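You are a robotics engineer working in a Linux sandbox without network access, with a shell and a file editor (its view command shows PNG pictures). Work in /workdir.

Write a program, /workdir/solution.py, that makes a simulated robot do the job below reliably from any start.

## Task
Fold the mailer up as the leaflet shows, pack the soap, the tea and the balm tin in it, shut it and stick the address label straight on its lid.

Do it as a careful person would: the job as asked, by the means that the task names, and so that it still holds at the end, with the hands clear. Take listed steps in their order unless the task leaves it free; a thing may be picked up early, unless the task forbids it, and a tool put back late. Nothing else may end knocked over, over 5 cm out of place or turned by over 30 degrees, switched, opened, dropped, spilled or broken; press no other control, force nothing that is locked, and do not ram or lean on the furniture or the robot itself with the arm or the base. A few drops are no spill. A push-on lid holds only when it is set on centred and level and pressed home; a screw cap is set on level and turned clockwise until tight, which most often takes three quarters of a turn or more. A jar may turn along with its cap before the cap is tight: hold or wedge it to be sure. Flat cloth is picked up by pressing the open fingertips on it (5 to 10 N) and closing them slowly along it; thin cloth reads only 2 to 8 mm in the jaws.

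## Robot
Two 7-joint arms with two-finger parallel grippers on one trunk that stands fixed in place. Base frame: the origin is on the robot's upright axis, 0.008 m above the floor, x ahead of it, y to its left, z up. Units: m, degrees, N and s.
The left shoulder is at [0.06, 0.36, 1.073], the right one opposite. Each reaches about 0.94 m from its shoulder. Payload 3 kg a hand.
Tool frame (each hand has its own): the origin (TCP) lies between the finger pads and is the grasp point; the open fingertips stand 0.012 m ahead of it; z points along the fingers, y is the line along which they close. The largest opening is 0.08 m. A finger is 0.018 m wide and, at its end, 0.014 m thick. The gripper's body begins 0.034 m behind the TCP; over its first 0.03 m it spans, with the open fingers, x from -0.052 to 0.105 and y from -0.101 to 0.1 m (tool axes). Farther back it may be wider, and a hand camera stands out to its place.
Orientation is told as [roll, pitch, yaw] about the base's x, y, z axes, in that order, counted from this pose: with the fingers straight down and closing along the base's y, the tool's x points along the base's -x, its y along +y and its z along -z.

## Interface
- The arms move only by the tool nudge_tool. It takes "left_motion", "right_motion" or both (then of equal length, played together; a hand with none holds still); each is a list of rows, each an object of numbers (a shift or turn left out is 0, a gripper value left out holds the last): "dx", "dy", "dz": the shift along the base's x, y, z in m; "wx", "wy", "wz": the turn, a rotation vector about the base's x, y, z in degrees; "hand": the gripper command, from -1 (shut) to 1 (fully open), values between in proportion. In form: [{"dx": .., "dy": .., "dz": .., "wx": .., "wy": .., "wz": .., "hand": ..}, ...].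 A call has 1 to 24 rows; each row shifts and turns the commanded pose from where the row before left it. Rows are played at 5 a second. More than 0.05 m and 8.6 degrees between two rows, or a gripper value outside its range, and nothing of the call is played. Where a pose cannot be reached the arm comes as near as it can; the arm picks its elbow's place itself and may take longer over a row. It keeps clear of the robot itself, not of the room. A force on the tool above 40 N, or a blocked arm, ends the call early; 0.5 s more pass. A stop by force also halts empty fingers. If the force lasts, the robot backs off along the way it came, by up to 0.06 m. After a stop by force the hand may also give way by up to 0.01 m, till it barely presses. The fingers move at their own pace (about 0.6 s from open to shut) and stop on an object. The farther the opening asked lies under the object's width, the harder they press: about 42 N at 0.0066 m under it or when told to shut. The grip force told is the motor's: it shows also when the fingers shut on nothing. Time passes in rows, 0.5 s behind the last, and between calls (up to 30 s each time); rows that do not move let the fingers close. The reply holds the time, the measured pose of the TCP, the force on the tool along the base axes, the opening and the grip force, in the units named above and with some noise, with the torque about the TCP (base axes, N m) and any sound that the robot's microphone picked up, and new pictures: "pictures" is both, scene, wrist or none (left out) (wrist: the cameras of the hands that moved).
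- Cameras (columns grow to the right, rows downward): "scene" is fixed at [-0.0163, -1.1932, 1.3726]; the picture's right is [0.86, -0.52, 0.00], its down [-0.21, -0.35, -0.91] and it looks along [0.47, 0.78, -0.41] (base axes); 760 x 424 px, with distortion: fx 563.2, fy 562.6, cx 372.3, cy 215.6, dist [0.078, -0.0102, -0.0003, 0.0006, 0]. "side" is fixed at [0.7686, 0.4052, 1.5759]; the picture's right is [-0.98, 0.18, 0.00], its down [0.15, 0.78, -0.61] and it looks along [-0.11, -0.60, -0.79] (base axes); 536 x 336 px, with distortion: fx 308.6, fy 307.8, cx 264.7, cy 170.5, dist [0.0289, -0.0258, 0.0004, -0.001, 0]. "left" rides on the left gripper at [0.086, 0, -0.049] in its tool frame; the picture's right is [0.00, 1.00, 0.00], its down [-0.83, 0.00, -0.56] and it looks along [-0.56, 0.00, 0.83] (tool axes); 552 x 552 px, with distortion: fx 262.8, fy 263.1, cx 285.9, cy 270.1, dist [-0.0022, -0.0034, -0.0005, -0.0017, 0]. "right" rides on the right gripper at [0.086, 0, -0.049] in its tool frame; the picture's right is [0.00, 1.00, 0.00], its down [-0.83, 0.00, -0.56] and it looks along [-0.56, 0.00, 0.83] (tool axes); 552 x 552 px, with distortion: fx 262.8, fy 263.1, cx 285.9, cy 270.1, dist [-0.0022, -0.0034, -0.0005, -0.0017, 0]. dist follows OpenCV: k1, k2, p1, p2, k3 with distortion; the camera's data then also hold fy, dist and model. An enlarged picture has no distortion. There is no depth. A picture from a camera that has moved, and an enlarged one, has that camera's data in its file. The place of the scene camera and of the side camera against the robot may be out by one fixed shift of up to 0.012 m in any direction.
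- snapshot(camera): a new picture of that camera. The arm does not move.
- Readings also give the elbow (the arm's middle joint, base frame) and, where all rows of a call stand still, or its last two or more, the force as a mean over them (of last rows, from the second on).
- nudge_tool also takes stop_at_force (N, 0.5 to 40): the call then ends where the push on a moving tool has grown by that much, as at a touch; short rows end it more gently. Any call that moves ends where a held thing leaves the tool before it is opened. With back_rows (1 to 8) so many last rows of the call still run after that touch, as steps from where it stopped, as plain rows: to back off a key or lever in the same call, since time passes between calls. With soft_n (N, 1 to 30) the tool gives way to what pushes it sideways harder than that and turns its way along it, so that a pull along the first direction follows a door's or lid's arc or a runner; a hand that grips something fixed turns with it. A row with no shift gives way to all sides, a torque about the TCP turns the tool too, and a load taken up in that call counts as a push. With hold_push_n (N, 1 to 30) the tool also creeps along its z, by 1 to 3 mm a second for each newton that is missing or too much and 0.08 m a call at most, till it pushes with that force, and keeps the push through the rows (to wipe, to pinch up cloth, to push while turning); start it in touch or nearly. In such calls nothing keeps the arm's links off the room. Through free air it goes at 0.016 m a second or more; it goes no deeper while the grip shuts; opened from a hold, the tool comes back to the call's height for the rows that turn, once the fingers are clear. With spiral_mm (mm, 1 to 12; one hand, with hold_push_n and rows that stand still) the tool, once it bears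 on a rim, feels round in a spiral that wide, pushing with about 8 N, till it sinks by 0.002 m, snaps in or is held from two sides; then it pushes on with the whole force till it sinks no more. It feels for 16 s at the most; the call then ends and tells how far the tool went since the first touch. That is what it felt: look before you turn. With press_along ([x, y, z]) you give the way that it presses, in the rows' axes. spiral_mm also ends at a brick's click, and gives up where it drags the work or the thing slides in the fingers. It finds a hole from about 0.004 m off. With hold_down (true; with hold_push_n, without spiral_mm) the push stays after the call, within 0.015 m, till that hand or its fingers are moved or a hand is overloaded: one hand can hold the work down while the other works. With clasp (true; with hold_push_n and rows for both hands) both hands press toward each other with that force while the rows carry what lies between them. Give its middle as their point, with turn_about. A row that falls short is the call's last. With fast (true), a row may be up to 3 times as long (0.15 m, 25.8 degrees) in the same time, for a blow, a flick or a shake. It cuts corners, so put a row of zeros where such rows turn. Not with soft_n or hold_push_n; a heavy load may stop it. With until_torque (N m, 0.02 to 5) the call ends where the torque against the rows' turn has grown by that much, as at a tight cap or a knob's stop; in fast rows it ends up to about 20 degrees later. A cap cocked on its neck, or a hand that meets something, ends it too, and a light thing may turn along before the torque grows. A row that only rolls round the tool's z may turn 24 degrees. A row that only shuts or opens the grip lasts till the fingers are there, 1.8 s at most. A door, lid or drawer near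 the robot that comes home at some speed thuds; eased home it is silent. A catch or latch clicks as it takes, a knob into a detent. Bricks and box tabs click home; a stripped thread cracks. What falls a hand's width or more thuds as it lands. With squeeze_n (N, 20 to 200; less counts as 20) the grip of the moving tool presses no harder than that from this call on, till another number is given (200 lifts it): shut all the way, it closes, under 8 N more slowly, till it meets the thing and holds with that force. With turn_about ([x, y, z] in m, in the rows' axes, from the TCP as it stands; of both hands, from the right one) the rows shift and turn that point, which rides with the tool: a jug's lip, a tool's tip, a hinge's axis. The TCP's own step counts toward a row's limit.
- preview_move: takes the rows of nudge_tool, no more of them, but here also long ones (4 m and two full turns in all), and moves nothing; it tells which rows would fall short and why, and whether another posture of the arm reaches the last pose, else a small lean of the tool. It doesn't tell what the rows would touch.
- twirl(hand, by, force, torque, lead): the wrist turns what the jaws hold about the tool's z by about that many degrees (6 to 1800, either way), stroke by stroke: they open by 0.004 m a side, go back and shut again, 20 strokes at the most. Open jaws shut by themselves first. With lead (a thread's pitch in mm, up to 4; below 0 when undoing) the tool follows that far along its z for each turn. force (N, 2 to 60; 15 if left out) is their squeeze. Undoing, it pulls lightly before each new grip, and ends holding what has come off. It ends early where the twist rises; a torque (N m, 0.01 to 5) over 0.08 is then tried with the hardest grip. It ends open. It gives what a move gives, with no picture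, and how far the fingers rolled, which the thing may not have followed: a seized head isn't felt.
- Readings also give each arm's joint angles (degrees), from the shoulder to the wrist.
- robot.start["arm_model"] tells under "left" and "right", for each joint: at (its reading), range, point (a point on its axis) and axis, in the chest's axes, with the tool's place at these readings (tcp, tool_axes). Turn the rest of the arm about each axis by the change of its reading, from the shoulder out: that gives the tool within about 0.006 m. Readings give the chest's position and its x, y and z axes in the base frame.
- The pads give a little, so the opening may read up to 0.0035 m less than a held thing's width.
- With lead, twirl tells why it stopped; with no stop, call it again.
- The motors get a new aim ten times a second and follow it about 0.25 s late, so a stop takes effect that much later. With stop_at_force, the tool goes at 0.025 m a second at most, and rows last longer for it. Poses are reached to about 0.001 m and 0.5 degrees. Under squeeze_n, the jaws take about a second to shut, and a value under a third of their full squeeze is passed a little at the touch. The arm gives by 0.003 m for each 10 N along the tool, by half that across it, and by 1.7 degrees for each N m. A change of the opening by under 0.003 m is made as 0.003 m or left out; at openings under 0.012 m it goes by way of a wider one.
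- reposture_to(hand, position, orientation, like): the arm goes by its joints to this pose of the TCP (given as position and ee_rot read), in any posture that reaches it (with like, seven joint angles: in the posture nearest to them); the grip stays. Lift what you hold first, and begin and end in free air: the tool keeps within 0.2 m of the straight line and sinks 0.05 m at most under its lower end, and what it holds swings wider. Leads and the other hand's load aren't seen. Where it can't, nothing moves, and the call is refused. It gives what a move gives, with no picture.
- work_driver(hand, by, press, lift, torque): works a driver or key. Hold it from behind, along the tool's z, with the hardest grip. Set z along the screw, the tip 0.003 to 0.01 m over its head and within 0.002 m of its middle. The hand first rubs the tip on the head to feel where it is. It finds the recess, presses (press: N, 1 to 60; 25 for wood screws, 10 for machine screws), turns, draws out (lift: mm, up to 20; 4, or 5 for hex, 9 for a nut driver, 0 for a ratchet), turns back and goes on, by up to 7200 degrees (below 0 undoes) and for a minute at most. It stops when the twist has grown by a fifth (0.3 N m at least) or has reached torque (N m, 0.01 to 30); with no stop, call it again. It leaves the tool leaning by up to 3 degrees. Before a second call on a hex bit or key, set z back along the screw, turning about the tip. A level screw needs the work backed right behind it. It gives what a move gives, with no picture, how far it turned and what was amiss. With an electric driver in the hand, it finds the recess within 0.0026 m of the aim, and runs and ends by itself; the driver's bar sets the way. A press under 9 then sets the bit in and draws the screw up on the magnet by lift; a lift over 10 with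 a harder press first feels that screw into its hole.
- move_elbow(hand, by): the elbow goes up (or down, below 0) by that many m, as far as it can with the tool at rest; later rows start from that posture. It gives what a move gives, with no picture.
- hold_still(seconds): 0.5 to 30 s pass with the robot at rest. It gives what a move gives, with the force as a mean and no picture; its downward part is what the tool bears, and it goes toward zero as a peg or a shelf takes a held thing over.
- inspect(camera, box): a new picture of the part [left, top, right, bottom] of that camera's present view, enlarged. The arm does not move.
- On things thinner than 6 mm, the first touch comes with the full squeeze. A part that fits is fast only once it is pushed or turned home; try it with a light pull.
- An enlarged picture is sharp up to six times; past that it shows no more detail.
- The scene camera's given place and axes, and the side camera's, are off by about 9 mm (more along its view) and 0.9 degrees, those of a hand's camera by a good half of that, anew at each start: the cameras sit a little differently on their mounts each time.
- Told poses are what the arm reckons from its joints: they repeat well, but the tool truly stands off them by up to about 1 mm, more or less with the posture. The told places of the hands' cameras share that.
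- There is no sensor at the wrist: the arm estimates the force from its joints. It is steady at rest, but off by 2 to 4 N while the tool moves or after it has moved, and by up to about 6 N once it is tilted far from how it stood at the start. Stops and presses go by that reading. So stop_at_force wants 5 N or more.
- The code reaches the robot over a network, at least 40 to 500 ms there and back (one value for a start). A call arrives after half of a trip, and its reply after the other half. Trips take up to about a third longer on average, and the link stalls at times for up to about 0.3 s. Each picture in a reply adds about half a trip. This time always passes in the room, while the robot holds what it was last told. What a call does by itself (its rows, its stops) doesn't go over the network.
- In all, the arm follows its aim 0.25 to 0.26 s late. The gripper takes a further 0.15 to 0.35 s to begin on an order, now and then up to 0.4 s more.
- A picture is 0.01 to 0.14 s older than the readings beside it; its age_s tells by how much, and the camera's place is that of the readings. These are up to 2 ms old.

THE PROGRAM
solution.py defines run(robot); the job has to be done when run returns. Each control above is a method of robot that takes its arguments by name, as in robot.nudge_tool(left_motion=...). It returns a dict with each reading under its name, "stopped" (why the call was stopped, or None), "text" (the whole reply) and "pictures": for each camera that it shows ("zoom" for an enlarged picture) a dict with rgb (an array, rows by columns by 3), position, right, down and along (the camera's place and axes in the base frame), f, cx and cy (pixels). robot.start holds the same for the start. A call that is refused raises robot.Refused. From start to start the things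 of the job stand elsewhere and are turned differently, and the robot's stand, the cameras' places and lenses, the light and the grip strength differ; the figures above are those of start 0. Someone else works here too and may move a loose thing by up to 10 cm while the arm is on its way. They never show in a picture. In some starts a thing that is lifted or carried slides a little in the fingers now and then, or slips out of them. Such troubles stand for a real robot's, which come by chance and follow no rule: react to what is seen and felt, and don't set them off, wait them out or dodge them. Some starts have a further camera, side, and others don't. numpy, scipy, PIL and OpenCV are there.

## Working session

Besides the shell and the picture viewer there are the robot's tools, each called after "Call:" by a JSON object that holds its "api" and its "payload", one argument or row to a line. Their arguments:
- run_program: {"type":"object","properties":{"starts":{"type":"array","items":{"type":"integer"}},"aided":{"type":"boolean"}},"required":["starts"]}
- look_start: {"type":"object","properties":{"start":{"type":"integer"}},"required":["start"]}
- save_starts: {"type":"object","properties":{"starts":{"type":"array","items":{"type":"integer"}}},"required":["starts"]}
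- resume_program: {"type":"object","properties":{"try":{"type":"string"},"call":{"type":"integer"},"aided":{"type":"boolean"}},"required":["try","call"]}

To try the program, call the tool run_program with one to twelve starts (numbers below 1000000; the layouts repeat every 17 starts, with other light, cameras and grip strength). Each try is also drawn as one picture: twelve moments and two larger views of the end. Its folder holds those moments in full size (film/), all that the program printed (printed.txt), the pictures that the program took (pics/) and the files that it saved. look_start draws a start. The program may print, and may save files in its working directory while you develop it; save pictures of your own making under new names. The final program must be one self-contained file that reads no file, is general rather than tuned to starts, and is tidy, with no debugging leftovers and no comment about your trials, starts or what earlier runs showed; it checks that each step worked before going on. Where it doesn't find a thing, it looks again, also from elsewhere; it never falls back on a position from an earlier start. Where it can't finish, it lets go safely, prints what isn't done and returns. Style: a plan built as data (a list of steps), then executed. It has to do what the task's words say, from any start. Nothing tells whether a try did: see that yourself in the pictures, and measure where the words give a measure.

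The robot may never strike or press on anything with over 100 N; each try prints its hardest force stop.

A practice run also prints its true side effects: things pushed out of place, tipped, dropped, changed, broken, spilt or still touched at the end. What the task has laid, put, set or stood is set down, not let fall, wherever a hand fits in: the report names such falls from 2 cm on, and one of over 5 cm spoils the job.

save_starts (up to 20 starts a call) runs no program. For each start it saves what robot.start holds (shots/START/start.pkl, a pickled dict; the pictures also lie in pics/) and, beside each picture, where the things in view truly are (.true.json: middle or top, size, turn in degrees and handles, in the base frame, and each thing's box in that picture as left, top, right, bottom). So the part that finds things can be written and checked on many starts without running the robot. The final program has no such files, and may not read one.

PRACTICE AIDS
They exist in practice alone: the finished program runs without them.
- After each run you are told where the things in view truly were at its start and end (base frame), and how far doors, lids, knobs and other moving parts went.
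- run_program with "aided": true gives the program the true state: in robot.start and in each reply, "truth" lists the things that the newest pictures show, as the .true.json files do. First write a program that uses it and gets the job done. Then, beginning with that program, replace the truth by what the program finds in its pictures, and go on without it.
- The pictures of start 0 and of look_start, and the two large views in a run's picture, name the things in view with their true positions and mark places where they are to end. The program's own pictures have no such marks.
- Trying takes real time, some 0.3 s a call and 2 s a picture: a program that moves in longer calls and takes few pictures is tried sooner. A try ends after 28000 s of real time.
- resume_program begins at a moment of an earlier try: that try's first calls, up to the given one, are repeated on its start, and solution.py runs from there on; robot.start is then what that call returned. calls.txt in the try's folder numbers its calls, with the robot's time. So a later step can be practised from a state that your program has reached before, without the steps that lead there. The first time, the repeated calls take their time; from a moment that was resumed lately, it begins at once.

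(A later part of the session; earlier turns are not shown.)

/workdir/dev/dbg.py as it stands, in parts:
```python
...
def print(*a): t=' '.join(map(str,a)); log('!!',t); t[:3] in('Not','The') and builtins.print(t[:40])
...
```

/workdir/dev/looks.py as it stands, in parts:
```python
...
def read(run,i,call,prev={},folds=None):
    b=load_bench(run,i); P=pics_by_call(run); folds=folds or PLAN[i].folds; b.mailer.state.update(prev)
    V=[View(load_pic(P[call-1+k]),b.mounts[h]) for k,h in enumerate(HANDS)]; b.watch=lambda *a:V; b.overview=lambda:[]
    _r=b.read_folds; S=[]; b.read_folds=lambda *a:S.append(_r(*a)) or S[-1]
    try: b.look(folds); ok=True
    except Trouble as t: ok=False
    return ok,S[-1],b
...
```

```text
truly, at the start (base frame, m): mailer middle [0.611, -0.223, 0.74], turned 154.0 degrees; soap middle [0.533, 0.028, 0.75], turned -64.0 degrees; mailer inside top [0.609, -0.226, 0.742], turned 154.0 degrees; tea middle [0.615, 0.195, 0.75], turned -162.0 degrees; balm tin middle [0.495, -0.636, 0.749], turned -111.0 degrees; address label middle [0.724, -0.475, 0.814], turned -127.0 degrees; mailer tuck flap middle [0.509, -0.433, 0.74], turned to -0.0 degrees (shut 90.0, open 0.0); mailer right front ear middle [0.534, -0.099, 0.74], turned to -0.0 degrees (shut 90.0, open 0.0); mailer right lid wing middle [0.441, -0.317, 0.74], turned to 0.0 degrees (shut 90.0, open 0.0); mailer lid middle [0.542, -0.366, 0.74], turned to -0.0 degrees (shut 90.0, open 0.0); mailer front wall middle [0.645, -0.151, 0.74], turned to -0.0 degrees (shut 90.0, open 0.0); mailer right outer wall middle [0.493, -0.166, 0.74], turned to -0.0 degrees (shut 90.0, open 0.0); mailer right wall top middle [0.465, -0.152, 0.74], turned to 0.0 degrees (shut 90.0, open 0.0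); mailer right inner wall middle [0.438, -0.139, 0.74], turned to 0.0 degrees (shut 90.0, open 0.0); mailer left lid wing middle [0.642, -0.415, 0.74], turned to 0.0 degrees (shut 90.0, open 0.0); mailer back wall middle [0.576, -0.295, 0.74], turned to -0.0 degrees (shut 90.0, open 0.0)
truly, at the end (base frame, m): mailer middle [0.566, -0.003, 0.74], turned -93.0 degrees; soap middle [0.568, 0.045, 0.753], turned -3.0 degrees; mailer inside top [0.57, -0.003, 0.742], turned -93.0 degrees; tea middle [0.563, -0.055, 0.753], turned -93.0 degrees; balm tin middle [0.562, -0.006, 0.752], turned -129.0 degrees; address label middle [0.568, -0.004, 0.795], turned -93.0 degrees; mailer right wall top middle [0.562, -0.103, 0.795], turned to 88.5 degrees (shut 90.0, open 0.0); mailer left wall top middle [0.571, 0.097, 0.795], turned to 88.7 degrees (shut 90.0, open 0.0); mailer right front ear middle [0.532, -0.102, 0.767], turned to 89.4 degrees (shut 90.0, open 0.0); mailer left front ear middle [0.541, 0.098, 0.767], turned to 89.4 degrees (shut 90.0, open 0.0); mailer right outer wall middle [0.562, -0.106, 0.768], turned to 89.5 degrees (shut 90.0, open 0.0); mailer right inner wall middle [0.562, -0.099, 0.768], turned to 90.7 degrees (shut 90.0, open 0.0); mailer right lid wing middle [0.563, -0.093, 0.773], turned to 95.5 degrees (shut 90.0, open 0.0); mailer left outer wall middle [0.571, 0.1, 0.768], turned to 89.5 degrees (shut 90.0, open 0.0); mailer left lid wing middle [0.572, 0.087, 0.773], turned to 95.2 degrees (shut 90.0, open 0.0); mailer left inner wall middle [0.571, 0.093, 0.768], turned to 90.5 degrees (shut 90.0, open 0.0)
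truly, parts that move: mailer tuck flap turns from 90 (shut) to 0 (open) degrees: -0 at the start, -0 to 108.8 on the way, 88 at the end; mailer right front ear turns from 90 (shut) to 0 (open) degrees: -0 at the start, -0.9 to 171.8 on the way, 89.4 at the end; mailer right lid wing turns from 90 (shut) to 0 (open) degrees: 0 at the start, -1.5 to 172 on the way, 95.5 at the end; mailer lid turns from 90 (shut) to 0 (open) degrees: -0 at the start, -39.1 to 91.5 on the way, 91.5 at the end; mailer front wall turns from 90 (shut) to 0 (open) degrees: -0 at the start, -0 to 90 on the way, 89.3 at the end; mailer right outer wall turns from 90 (shut) to 0 (open) degrees: -0 at the start, -1.6 to 90.5 on the way, 89.5 at the end; mailer right wall top turns from 90 (shut) to 0 (open) degrees: 0 at the start, -1 to 98.9 on the way, 88.5 at the end; mailer right inner wall turns from 90 (shut) to 0 (open) degrees: 0 at the start, -0.7 to 105.4 on the way, 90.7 at the end
The mailer is folded, packed, shut and labelled.

start 6814: the program ran to its end; ended at 1049 s after 520 calls; force stops 0; side effects: none; picture: runs/119_start6814/film.png
truly, at the start (base frame, m): mailer middle [0.48, -0.118, 0.74], turned -87.0 degrees; soap middle [0.663, 0.097, 0.75], turned 120.0 degrees; mailer inside top [0.484, -0.118, 0.742], turned -87.0 degrees; tea middle [0.532, 0.264, 0.75], turned -77.0 degrees; balm tin middle [0.372, -0.417, 0.749], turned -132.0 degrees; address label middle [0.704, -0.471, 0.814], turned -77.0 degrees; mailer left inner wall middle [0.471, 0.074, 0.74], turned to 0.0 degrees (shut 90.0, open 0.0); mailer left wall top middle [0.473, 0.044, 0.74], turned to 0.0 degrees (shut 90.0, open 0.0); mailer left outer wall middle [0.474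, 0.013, 0.74], turned to -0.0 degrees (shut 90.0, open 0.0); mailer left back ear middle [0.553, 0.008, 0.74], turned to 0.0 degrees (shut 90.0, open 0.0); mailer left front ear middle [0.396, 0.001, 0.74], turned to -0.0 degrees (shut 90.0, open 0.0); mailer left lid wing middle [0.634, 0.001, 0.74], turned to 0.0 degrees (shut 90.0, open 0.0); mailer right inner wall middle [0.488, -0.31, 0.74], turned to 0.0 degrees (shut 90.0, open 0.0); mailer right wall top middle [0.487, -0.28, 0.74], turned to 0.0 degrees (shut 90.0, open 0.0); mailer right outer wall middle [0.485, -0.249, 0.74], turned to -0.0 degrees (shut 90.0, open 0.0); mailer right back ear middle [0.564, -0.237, 0.74], turned to 0.0 degrees (shut 90.0, open 0.0)
truly, at the end (base frame, m): mailer middle [0.567, -0.001, 0.74], turned -95.0 degrees; soap middle [0.572, 0.047, 0.753], turned 176.0 degrees; mailer inside top [0.571, -0.001, 0.742], turned -95.0 degrees; tea middle [0.562, -0.054, 0.753], turned -95.0 degrees; balm tin middle [0.564, -0.004, 0.752], turned -151.0 degrees; address label middle [0.566, -0.001, 0.794], turned -95.0 degrees; mailer right wall top middle [0.559, -0.1, 0.795], turned to 87.5 degrees (shut 90.0, open 0.0); mailer left wall top middle [0.575, 0.099, 0.795], turned to 87.9 degrees (shut 90.0, open 0.0); mailer right front ear middle [0.529, -0.098, 0.766], turned to 89.4 degrees (shut 90.0, open 0.0); mailer right outer wall middle [0.559, -0.104, 0.768], turned to 89.5 degrees (shut 90.0, open 0.0); mailer left front ear middle [0.545, 0.102, 0.766], turned to 89.4 degrees (shut 90.0, open 0.0); mailer right lid wing middle [0.561, -0.091, 0.773], turned to 94.1 degrees (shut 90.0, open 0.0); mailer right inner wall middle [0.559, -0.097, 0.768], turned to 91.8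 degrees (shut 90.0, open 0.0); mailer left outer wall middle [0.575, 0.103, 0.768], turned to 89.5 degrees (shut 90.0, open 0.0); mailer left lid wing middle [0.575, 0.09, 0.773], turned to 94.3 degrees (shut 90.0, open 0.0); mailer left inner wall middle [0.575, 0.096, 0.768], turned to 91.3 degrees (shut 90.0, open 0.0)
truly, parts that move: mailer left inner wall turns from 90 (shut) to 0 (open) degrees: 0 at the start, -0.2 to 111.6 on the way, 91.3 at the end; mailer left wall top turns from 90 (shut) to 0 (open) degrees: 0 at the start, -0.5 to 99.5 on the way, 87.9 at the end; mailer left outer wall turns from 90 (shut) to 0 (open) degrees: -0 at the start, -2.7 to 90.5 on the way, 89.5 at the end; mailer left back ear turns from 90 (shut) to 0 (open) degrees: 0 at the start, -9.2 to 138.9 on the way, 89.5 at the end; mailer left front ear turns from 90 (shut) to 0 (open) degrees: -0 at the start, -0.9 to 170 on the way, 89.4 at the end; mailer left lid wing turns from 90 (shut) to 0 (open) degrees: 0 at the start, -1.4 to 172 on the way, 94.3 at the end; mailer right inner wall turns from 90 (shut) to 0 (open) degrees: 0 at the start, -0.5 to 108.4 on the way, 91.8 at the end; mailer right wall top turns from 90 (shut) to 0 (open) degrees: 0 at the start, -0.8 to 99.4 on the way, 87.5 at the end
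The mailer is folded, packed, shut and labelled.

start 6815: the program ran to its end; ended at 1068 s after 483 calls; force stops 1, the hardest at 40 N; side effects: none; picture: runs/119_start6815/film.png
truly, at the start (base frame, m): mailer middle [0.648, -0.155, 0.751], turned -1.0 degrees; soap middle [0.563, 0.153, 0.76], turned -77.0 degrees; mailer inside top [0.648, -0.151, 0.752], turned -1.0 degrees; tea middle [0.764, 0.21, 0.76], turned -60.0 degrees; balm tin middle [0.639, -0.331, 0.76], turned 17.0 degrees; address label middle [0.815, -0.453, 0.825], turned -118.0 degrees; mailer left front ear middle [0.524, -0.232, 0.751], turned to -0.0 degrees (shut 90.0, open 0.0); mailer tuck flap middle [0.651, 0.078, 0.751], turned to -0.0 degrees (shut 90.0, open 0.0); mailer front wall middle [0.646, -0.235, 0.751], turned to -0.0 degrees (shut 90.0, open 0.0); mailer lid middle [0.65, 0.003, 0.751], turned to -0.0 degrees (shut 90.0, open 0.0); mailer left lid wing middle [0.538, 0.006, 0.751], turned to 0.0 degrees (shut 90.0, open 0.0); mailer left outer wall middle [0.517, -0.153, 0.751], turned to -0.0 degrees (shut 90.0, open 0.0); label feeder middle [0.85, -0.472, 0.787], turned -118.0 degrees; mailer right front ear middle [0.769, -0.235, 0.751], turned to -0.0 degrees (shut 90.0, open 0.0); mailer left wall top middle [0.486, -0.153, 0.751], turned to -0.0 degrees (shut 90.0, open 0.0); mailer right lid wing middle [0.762, 0.003, 0.751], turned to 0.0 degrees (shut 90.0, open 0.0)
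truly, at the end (base frame, m): mailer middle [0.58, 0.0, 0.751], turned -91.0 degrees; soap middle [0.581, 0.048, 0.763], turned -2.0 degrees; mailer inside top [0.584, 0.0, 0.752], turned -91.0 degrees; tea middle [0.578, -0.053, 0.763], turned -91.0 degrees; balm tin middle [0.577, -0.003, 0.763], turned -15.0 degrees; address label middle [0.581, 0.001, 0.805], turned -91.0 degrees; mailer right wall top middle [0.578, -0.1, 0.806], turned to 89.0 degrees (shut 90.0, open 0.0); mailer left wall top middle [0.582, 0.1, 0.806], turned to 87.7 degrees (shut 90.0, open 0.0); mailer right front ear middle [0.548, -0.1, 0.777], turned to 89.4 degrees (shut 90.0, open 0.0); mailer left front ear middle [0.552, 0.101, 0.777], turned to 89.4 degrees (shut 90.0, open 0.0); mailer right outer wall middle [0.578, -0.103, 0.779], turned to 89.5 degrees (shut 90.0, open 0.0); mailer right lid wing middle [0.579, -0.09, 0.784], turned to 95.1 degrees (shut 90.0, open 0.0); mailer right inner wall middle [0.578, -0.096, 0.779], turned to 90.3 degrees (shut 90.0, open 0.0); mailer left outer wall middle [0.582, 0.104, 0.779], turned to 89.5 degrees (shut 90.0, open 0.0); mailer left lid wing middle [0.582, 0.09, 0.784], turned to 95.0 degrees (shut 90.0, open 0.0); mailer left inner wall middle [0.582, 0.096, 0.779], turned to 91.5 degrees (shut 90.0, open 0.0)
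truly, parts that move: mailer left front ear turns from 90 (shut) to 0 (open) degrees: -0 at the start, -0.7 to 170.3 on the way, 89.4 at the end; mailer tuck flap turns from 90 (shut) to 0 (open) degrees: -0 at the start, -0 to 105.8 on the way, 88 at the end; mailer front wall turns from 90 (shut) to 0 (open) degrees: -0 at the start, -0 to 89.8 on the way, 89.3 at the end; mailer lid turns from 90 (shut) to 0 (open) degrees: -0 at the start, -38.8 to 91.5 on the way, 91.5 at the end; mailer left lid wing turns from 90 (shut) to 0 (open) degrees: 0 at the start, -1.4 to 172 on the way, 95 at the end; mailer left outer wall turns from 90 (shut) to 0 (open) degrees: -0 at the start, -3.4 to 90.5 on the way, 89.5 at the end; mailer right front ear turns from 90 (shut) to 0 (open) degrees: -0 at the start, -0.7 to 170.5 on the way, 89.4 at the end; mailer left wall top turns from 90 (shut) to 0 (open) degrees: -0 at the start, -0.8 to 99.4 on the way, 87.7 at the end
The mailer is folded, packed, shut and labelled.

start 6816: the program ran to its end; ended at 1026 s after 515 calls; force stops 2, the hardest at 40 N; side effects: none; picture: runs/119_start6816/film.png
truly, at the start (base frame, m): mailer middle [0.497, -0.028, 0.735], turned -44.0 degrees; soap middle [0.465, 0.227, 0.744], turned -18.0 degrees; mailer inside top [0.5, -0.026, 0.736], turned -44.0 degrees; tea middle [0.588, 0.318, 0.744], turned -118.0 degrees; balm tin middle [0.689, -0.314, 0.744], turned -113.0 degrees; address label middle [0.591, -0.479, 0.808], turned -111.0 degrees; mailer tuck flap middle [0.659, 0.139, 0.735], turned to -0.0 degrees (shut 90.0, open 0.0); leaflet middle [0.872, 0.241, 0.866], turned -81.0 degrees; mailer left lid wing middle [0.527, 0.164, 0.735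], turned to 0.0 degrees (shut 90.0, open 0.0); mailer lid middle [0.607, 0.086, 0.735], turned to -0.0 degrees (shut 90.0, open 0.0); mailer right lid wing middle [0.688, 0.008, 0.735], turned to 0.0 degrees (shut 90.0, open 0.0); mailer left back ear middle [0.464, 0.113, 0.735], turned to 0.0 degrees (shut 90.0, open 0.0); mailer back wall middle [0.553, 0.029, 0.735], turned to -0.0 degrees (shut 90.0, open 0.0); mailer right inner wall middle [0.636, -0.162, 0.735], turned to 0.0 degrees (shut 90.0, open 0.0); mailer right front ear middle [0.531, -0.17, 0.735], turned to -0.0 degrees (shut 90.0, open 0.0); label feeder middle [0.629, -0.494, 0.771], turned -111.0 degrees
truly, at the end (base frame, m): mailer middle [0.566, -0.007, 0.735], turned -95.0 degrees; soap middle [0.569, 0.042, 0.747], turned -4.0 degrees; mailer inside top [0.57, -0.007, 0.736], turned -95.0 degrees; tea middle [0.56, -0.059, 0.747], turned -94.0 degrees; balm tin middle [0.562, -0.012, 0.747], turned -130.0 degrees; address label middle [0.567, -0.008, 0.789], turned -95.0 degrees; mailer right wall top middle [0.558, -0.107, 0.79], turned to 86.6 degrees (shut 90.0, open 0.0); mailer left wall top middle [0.574, 0.093, 0.79], turned to 87.9 degrees (shut 90.0, open 0.0); mailer right front ear middle [0.528, -0.104, 0.761], turned to 89.4 degrees (shut 90.0, open 0.0); mailer left front ear middle [0.545, 0.095, 0.761], turned to 89.4 degrees (shut 90.0, open 0.0); mailer right outer wall middle [0.558, -0.11, 0.762], turned to 89.5 degrees (shut 90.0, open 0.0); mailer right inner wall middle [0.558, -0.103, 0.763], turned to 92.6 degrees (shut 90.0, open 0.0); mailer right lid wing middle [0.56, -0.097, 0.767], turned to 94.2 degrees (shut 90.0, open 0.0); mailer left outer wall middle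 [0.575, 0.096, 0.762], turned to 89.5 degrees (shut 90.0, open 0.0); mailer left lid wing middle [0.574, 0.083, 0.767], turned to 94.4 degrees (shut 90.0, open 0.0); mailer left inner wall middle [0.574, 0.089, 0.763], turned to 91.4 degrees (shut 90.0, open 0.0)
truly, parts that move: mailer tuck flap turns from 90 (shut) to 0 (open) degrees: -0 at the start, -0 to 111.4 on the way, 88 at the end; mailer left lid wing turns from 90 (shut) to 0 (open) degrees: 0 at the start, -1.4 to 172 on the way, 94.4 at the end; mailer lid turns from 90 (shut) to 0 (open) degrees: -0 at the start, -38.6 to 91.5 on the way, 91.5 at the end; mailer right lid wing turns from 90 (shut) to 0 (open) degrees: 0 at the start, -1.5 to 172 on the way, 94.2 at the end; mailer left back ear turns from 90 (shut) to 0 (open) degrees: 0 at the start, -10 to 147.5 on the way, 89.5 at the end; mailer back wall turns from 90 (shut) to 0 (open) degrees: -0 at the start, -0 to 140.4 on the way, 91.1 at the end; mailer right inner wall turns from 90 (shut) to 0 (open) degrees: 0 at the start, -0.3 to 107.7 on the way, 92.6 at the end; mailer right front ear turns from 90 (shut) to 0 (open) degrees: -0 at the start, -1 to 171.6 on the way, 89.4 at the end
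Could not move the tea out of the way: the tea is not in the hand.
The mailer is folded, packed, shut and labelled.
```

```bash
cd /workdir && cmp solution.py dev/final_v4.py && echo same; python3 - <<'E'
from PIL import Image,ImageDraw
import glob
ds=sorted(glob.glob('/workdir/runs/119_*'))
o=Image.new('RGB',(4*340,3*300))
for i,d in enumerate(ds):
    f=sorted(glob.glob(d+'/pics/*_left.png'))[-1]
    im=Image.open(f).convert('RGB').crop((190,190,394,370)).resize((340,300),Image.LANCZOS); ImageDraw.Draw(im).text((4,4),d[-4:],fill='white'); o.paste(im,(i%4*340,i//4*300))
o.save('/tmp/a.png')
E
```

```text
same
```

View /tmp/a.png

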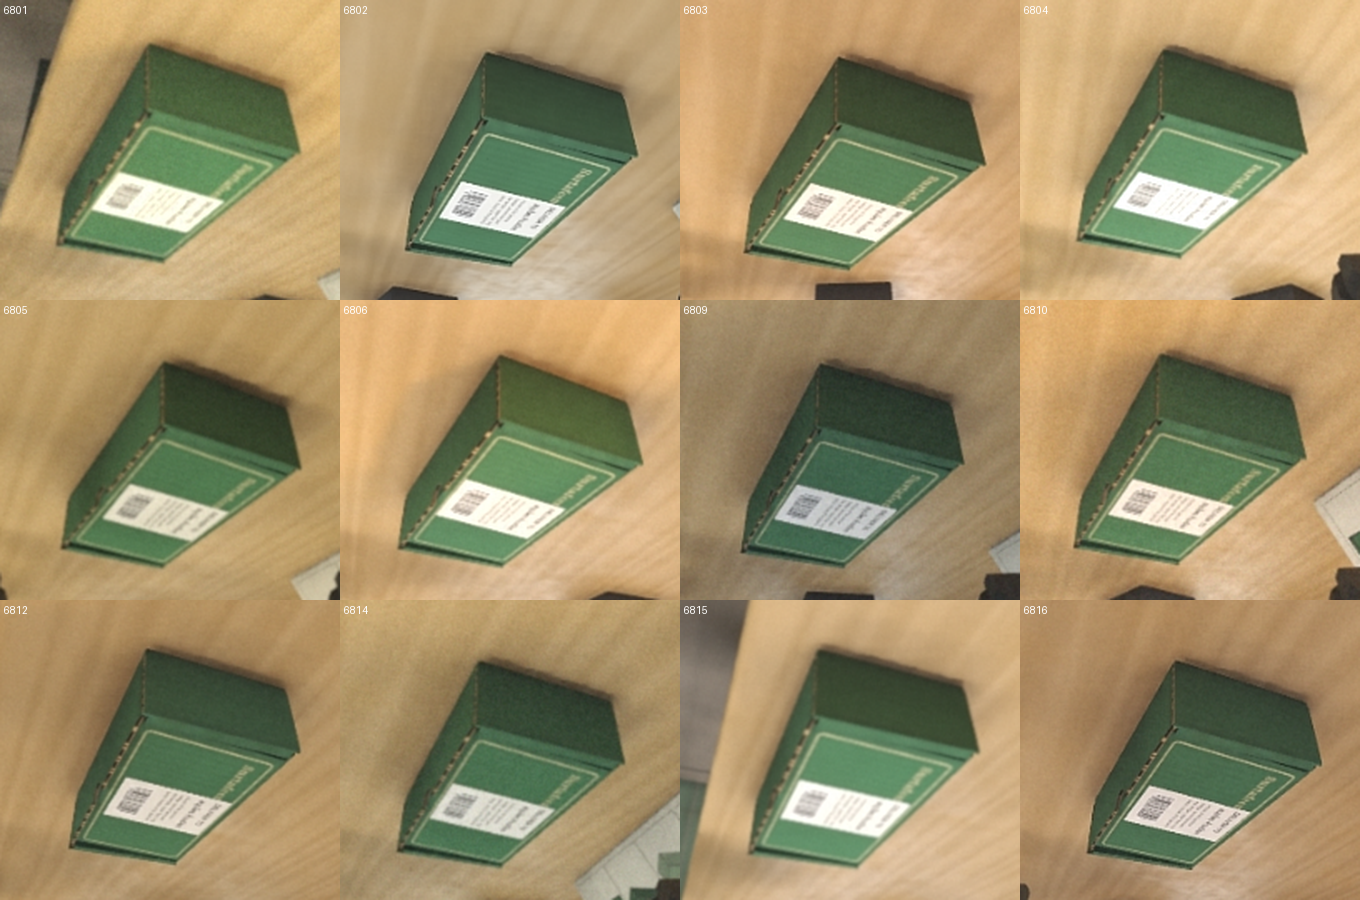

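```bash
cd /workdir && python3 - <<'E'
import ast,re
s=open('solution.py').read(); t=ast.parse(s)
names=[n.name for n in ast.walk(t) if isinstance(n,(ast.FunctionDef,ast.ClassDef))]+[x.id for n in t.body if isinstance(n,ast.Assign) for y in n.targets for x in ast.walk(y) if isinstance(x,ast.Name)]+[a.asname or a.name for n in t.body if isinstance(n,(ast.Import,ast.ImportFrom)) for a in n.names]
print('unused:',[n for n in set(names) if len(re.findall(r'\b'+n+r'\b',s))<2])
print('longest line',max(map(len,s.splitlines())))
E
grep -n "#\|print(" solution.py | cut -c1-170
```

```text
unused: []
longest line 159
339:# The flat blank, with u to its right and v towards its lid from the middle of its base.
340:# For each panel: the panel that it hangs on, a point on that crease, and its corners at u > 0.
556:# The room that each stage of the work takes round the mailer, as discs (u, v, radius): high up, and close to the table.
752:# Getting ready
871:# The flat blank
1009:# The tray
1219:# The goods
1239:# The lid
1357:# The label
1449:# The plan. `folds` tells what a look after the step must show: the (lowest, usual) angle of each crease.
1450:# A step that `locks` leaves them at rest for good; one that is `felt` counts only if it ran without trouble;
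1451:# one that `sweeps` the table needs the goods out of its way.
1501:            print(f'The {hand} hand does not come clear: {trouble}.')
1514:            print(f'Could not {step.title}: {trouble}.')
1523:            print(f'After trying to {step.title}, {trouble}.')
1537:            print('Not done: ' + '; '.join(later.title for later in PLAN[index:]) + '.')
1539:    print('The mailer is folded, packed, shut and labelled.')
```

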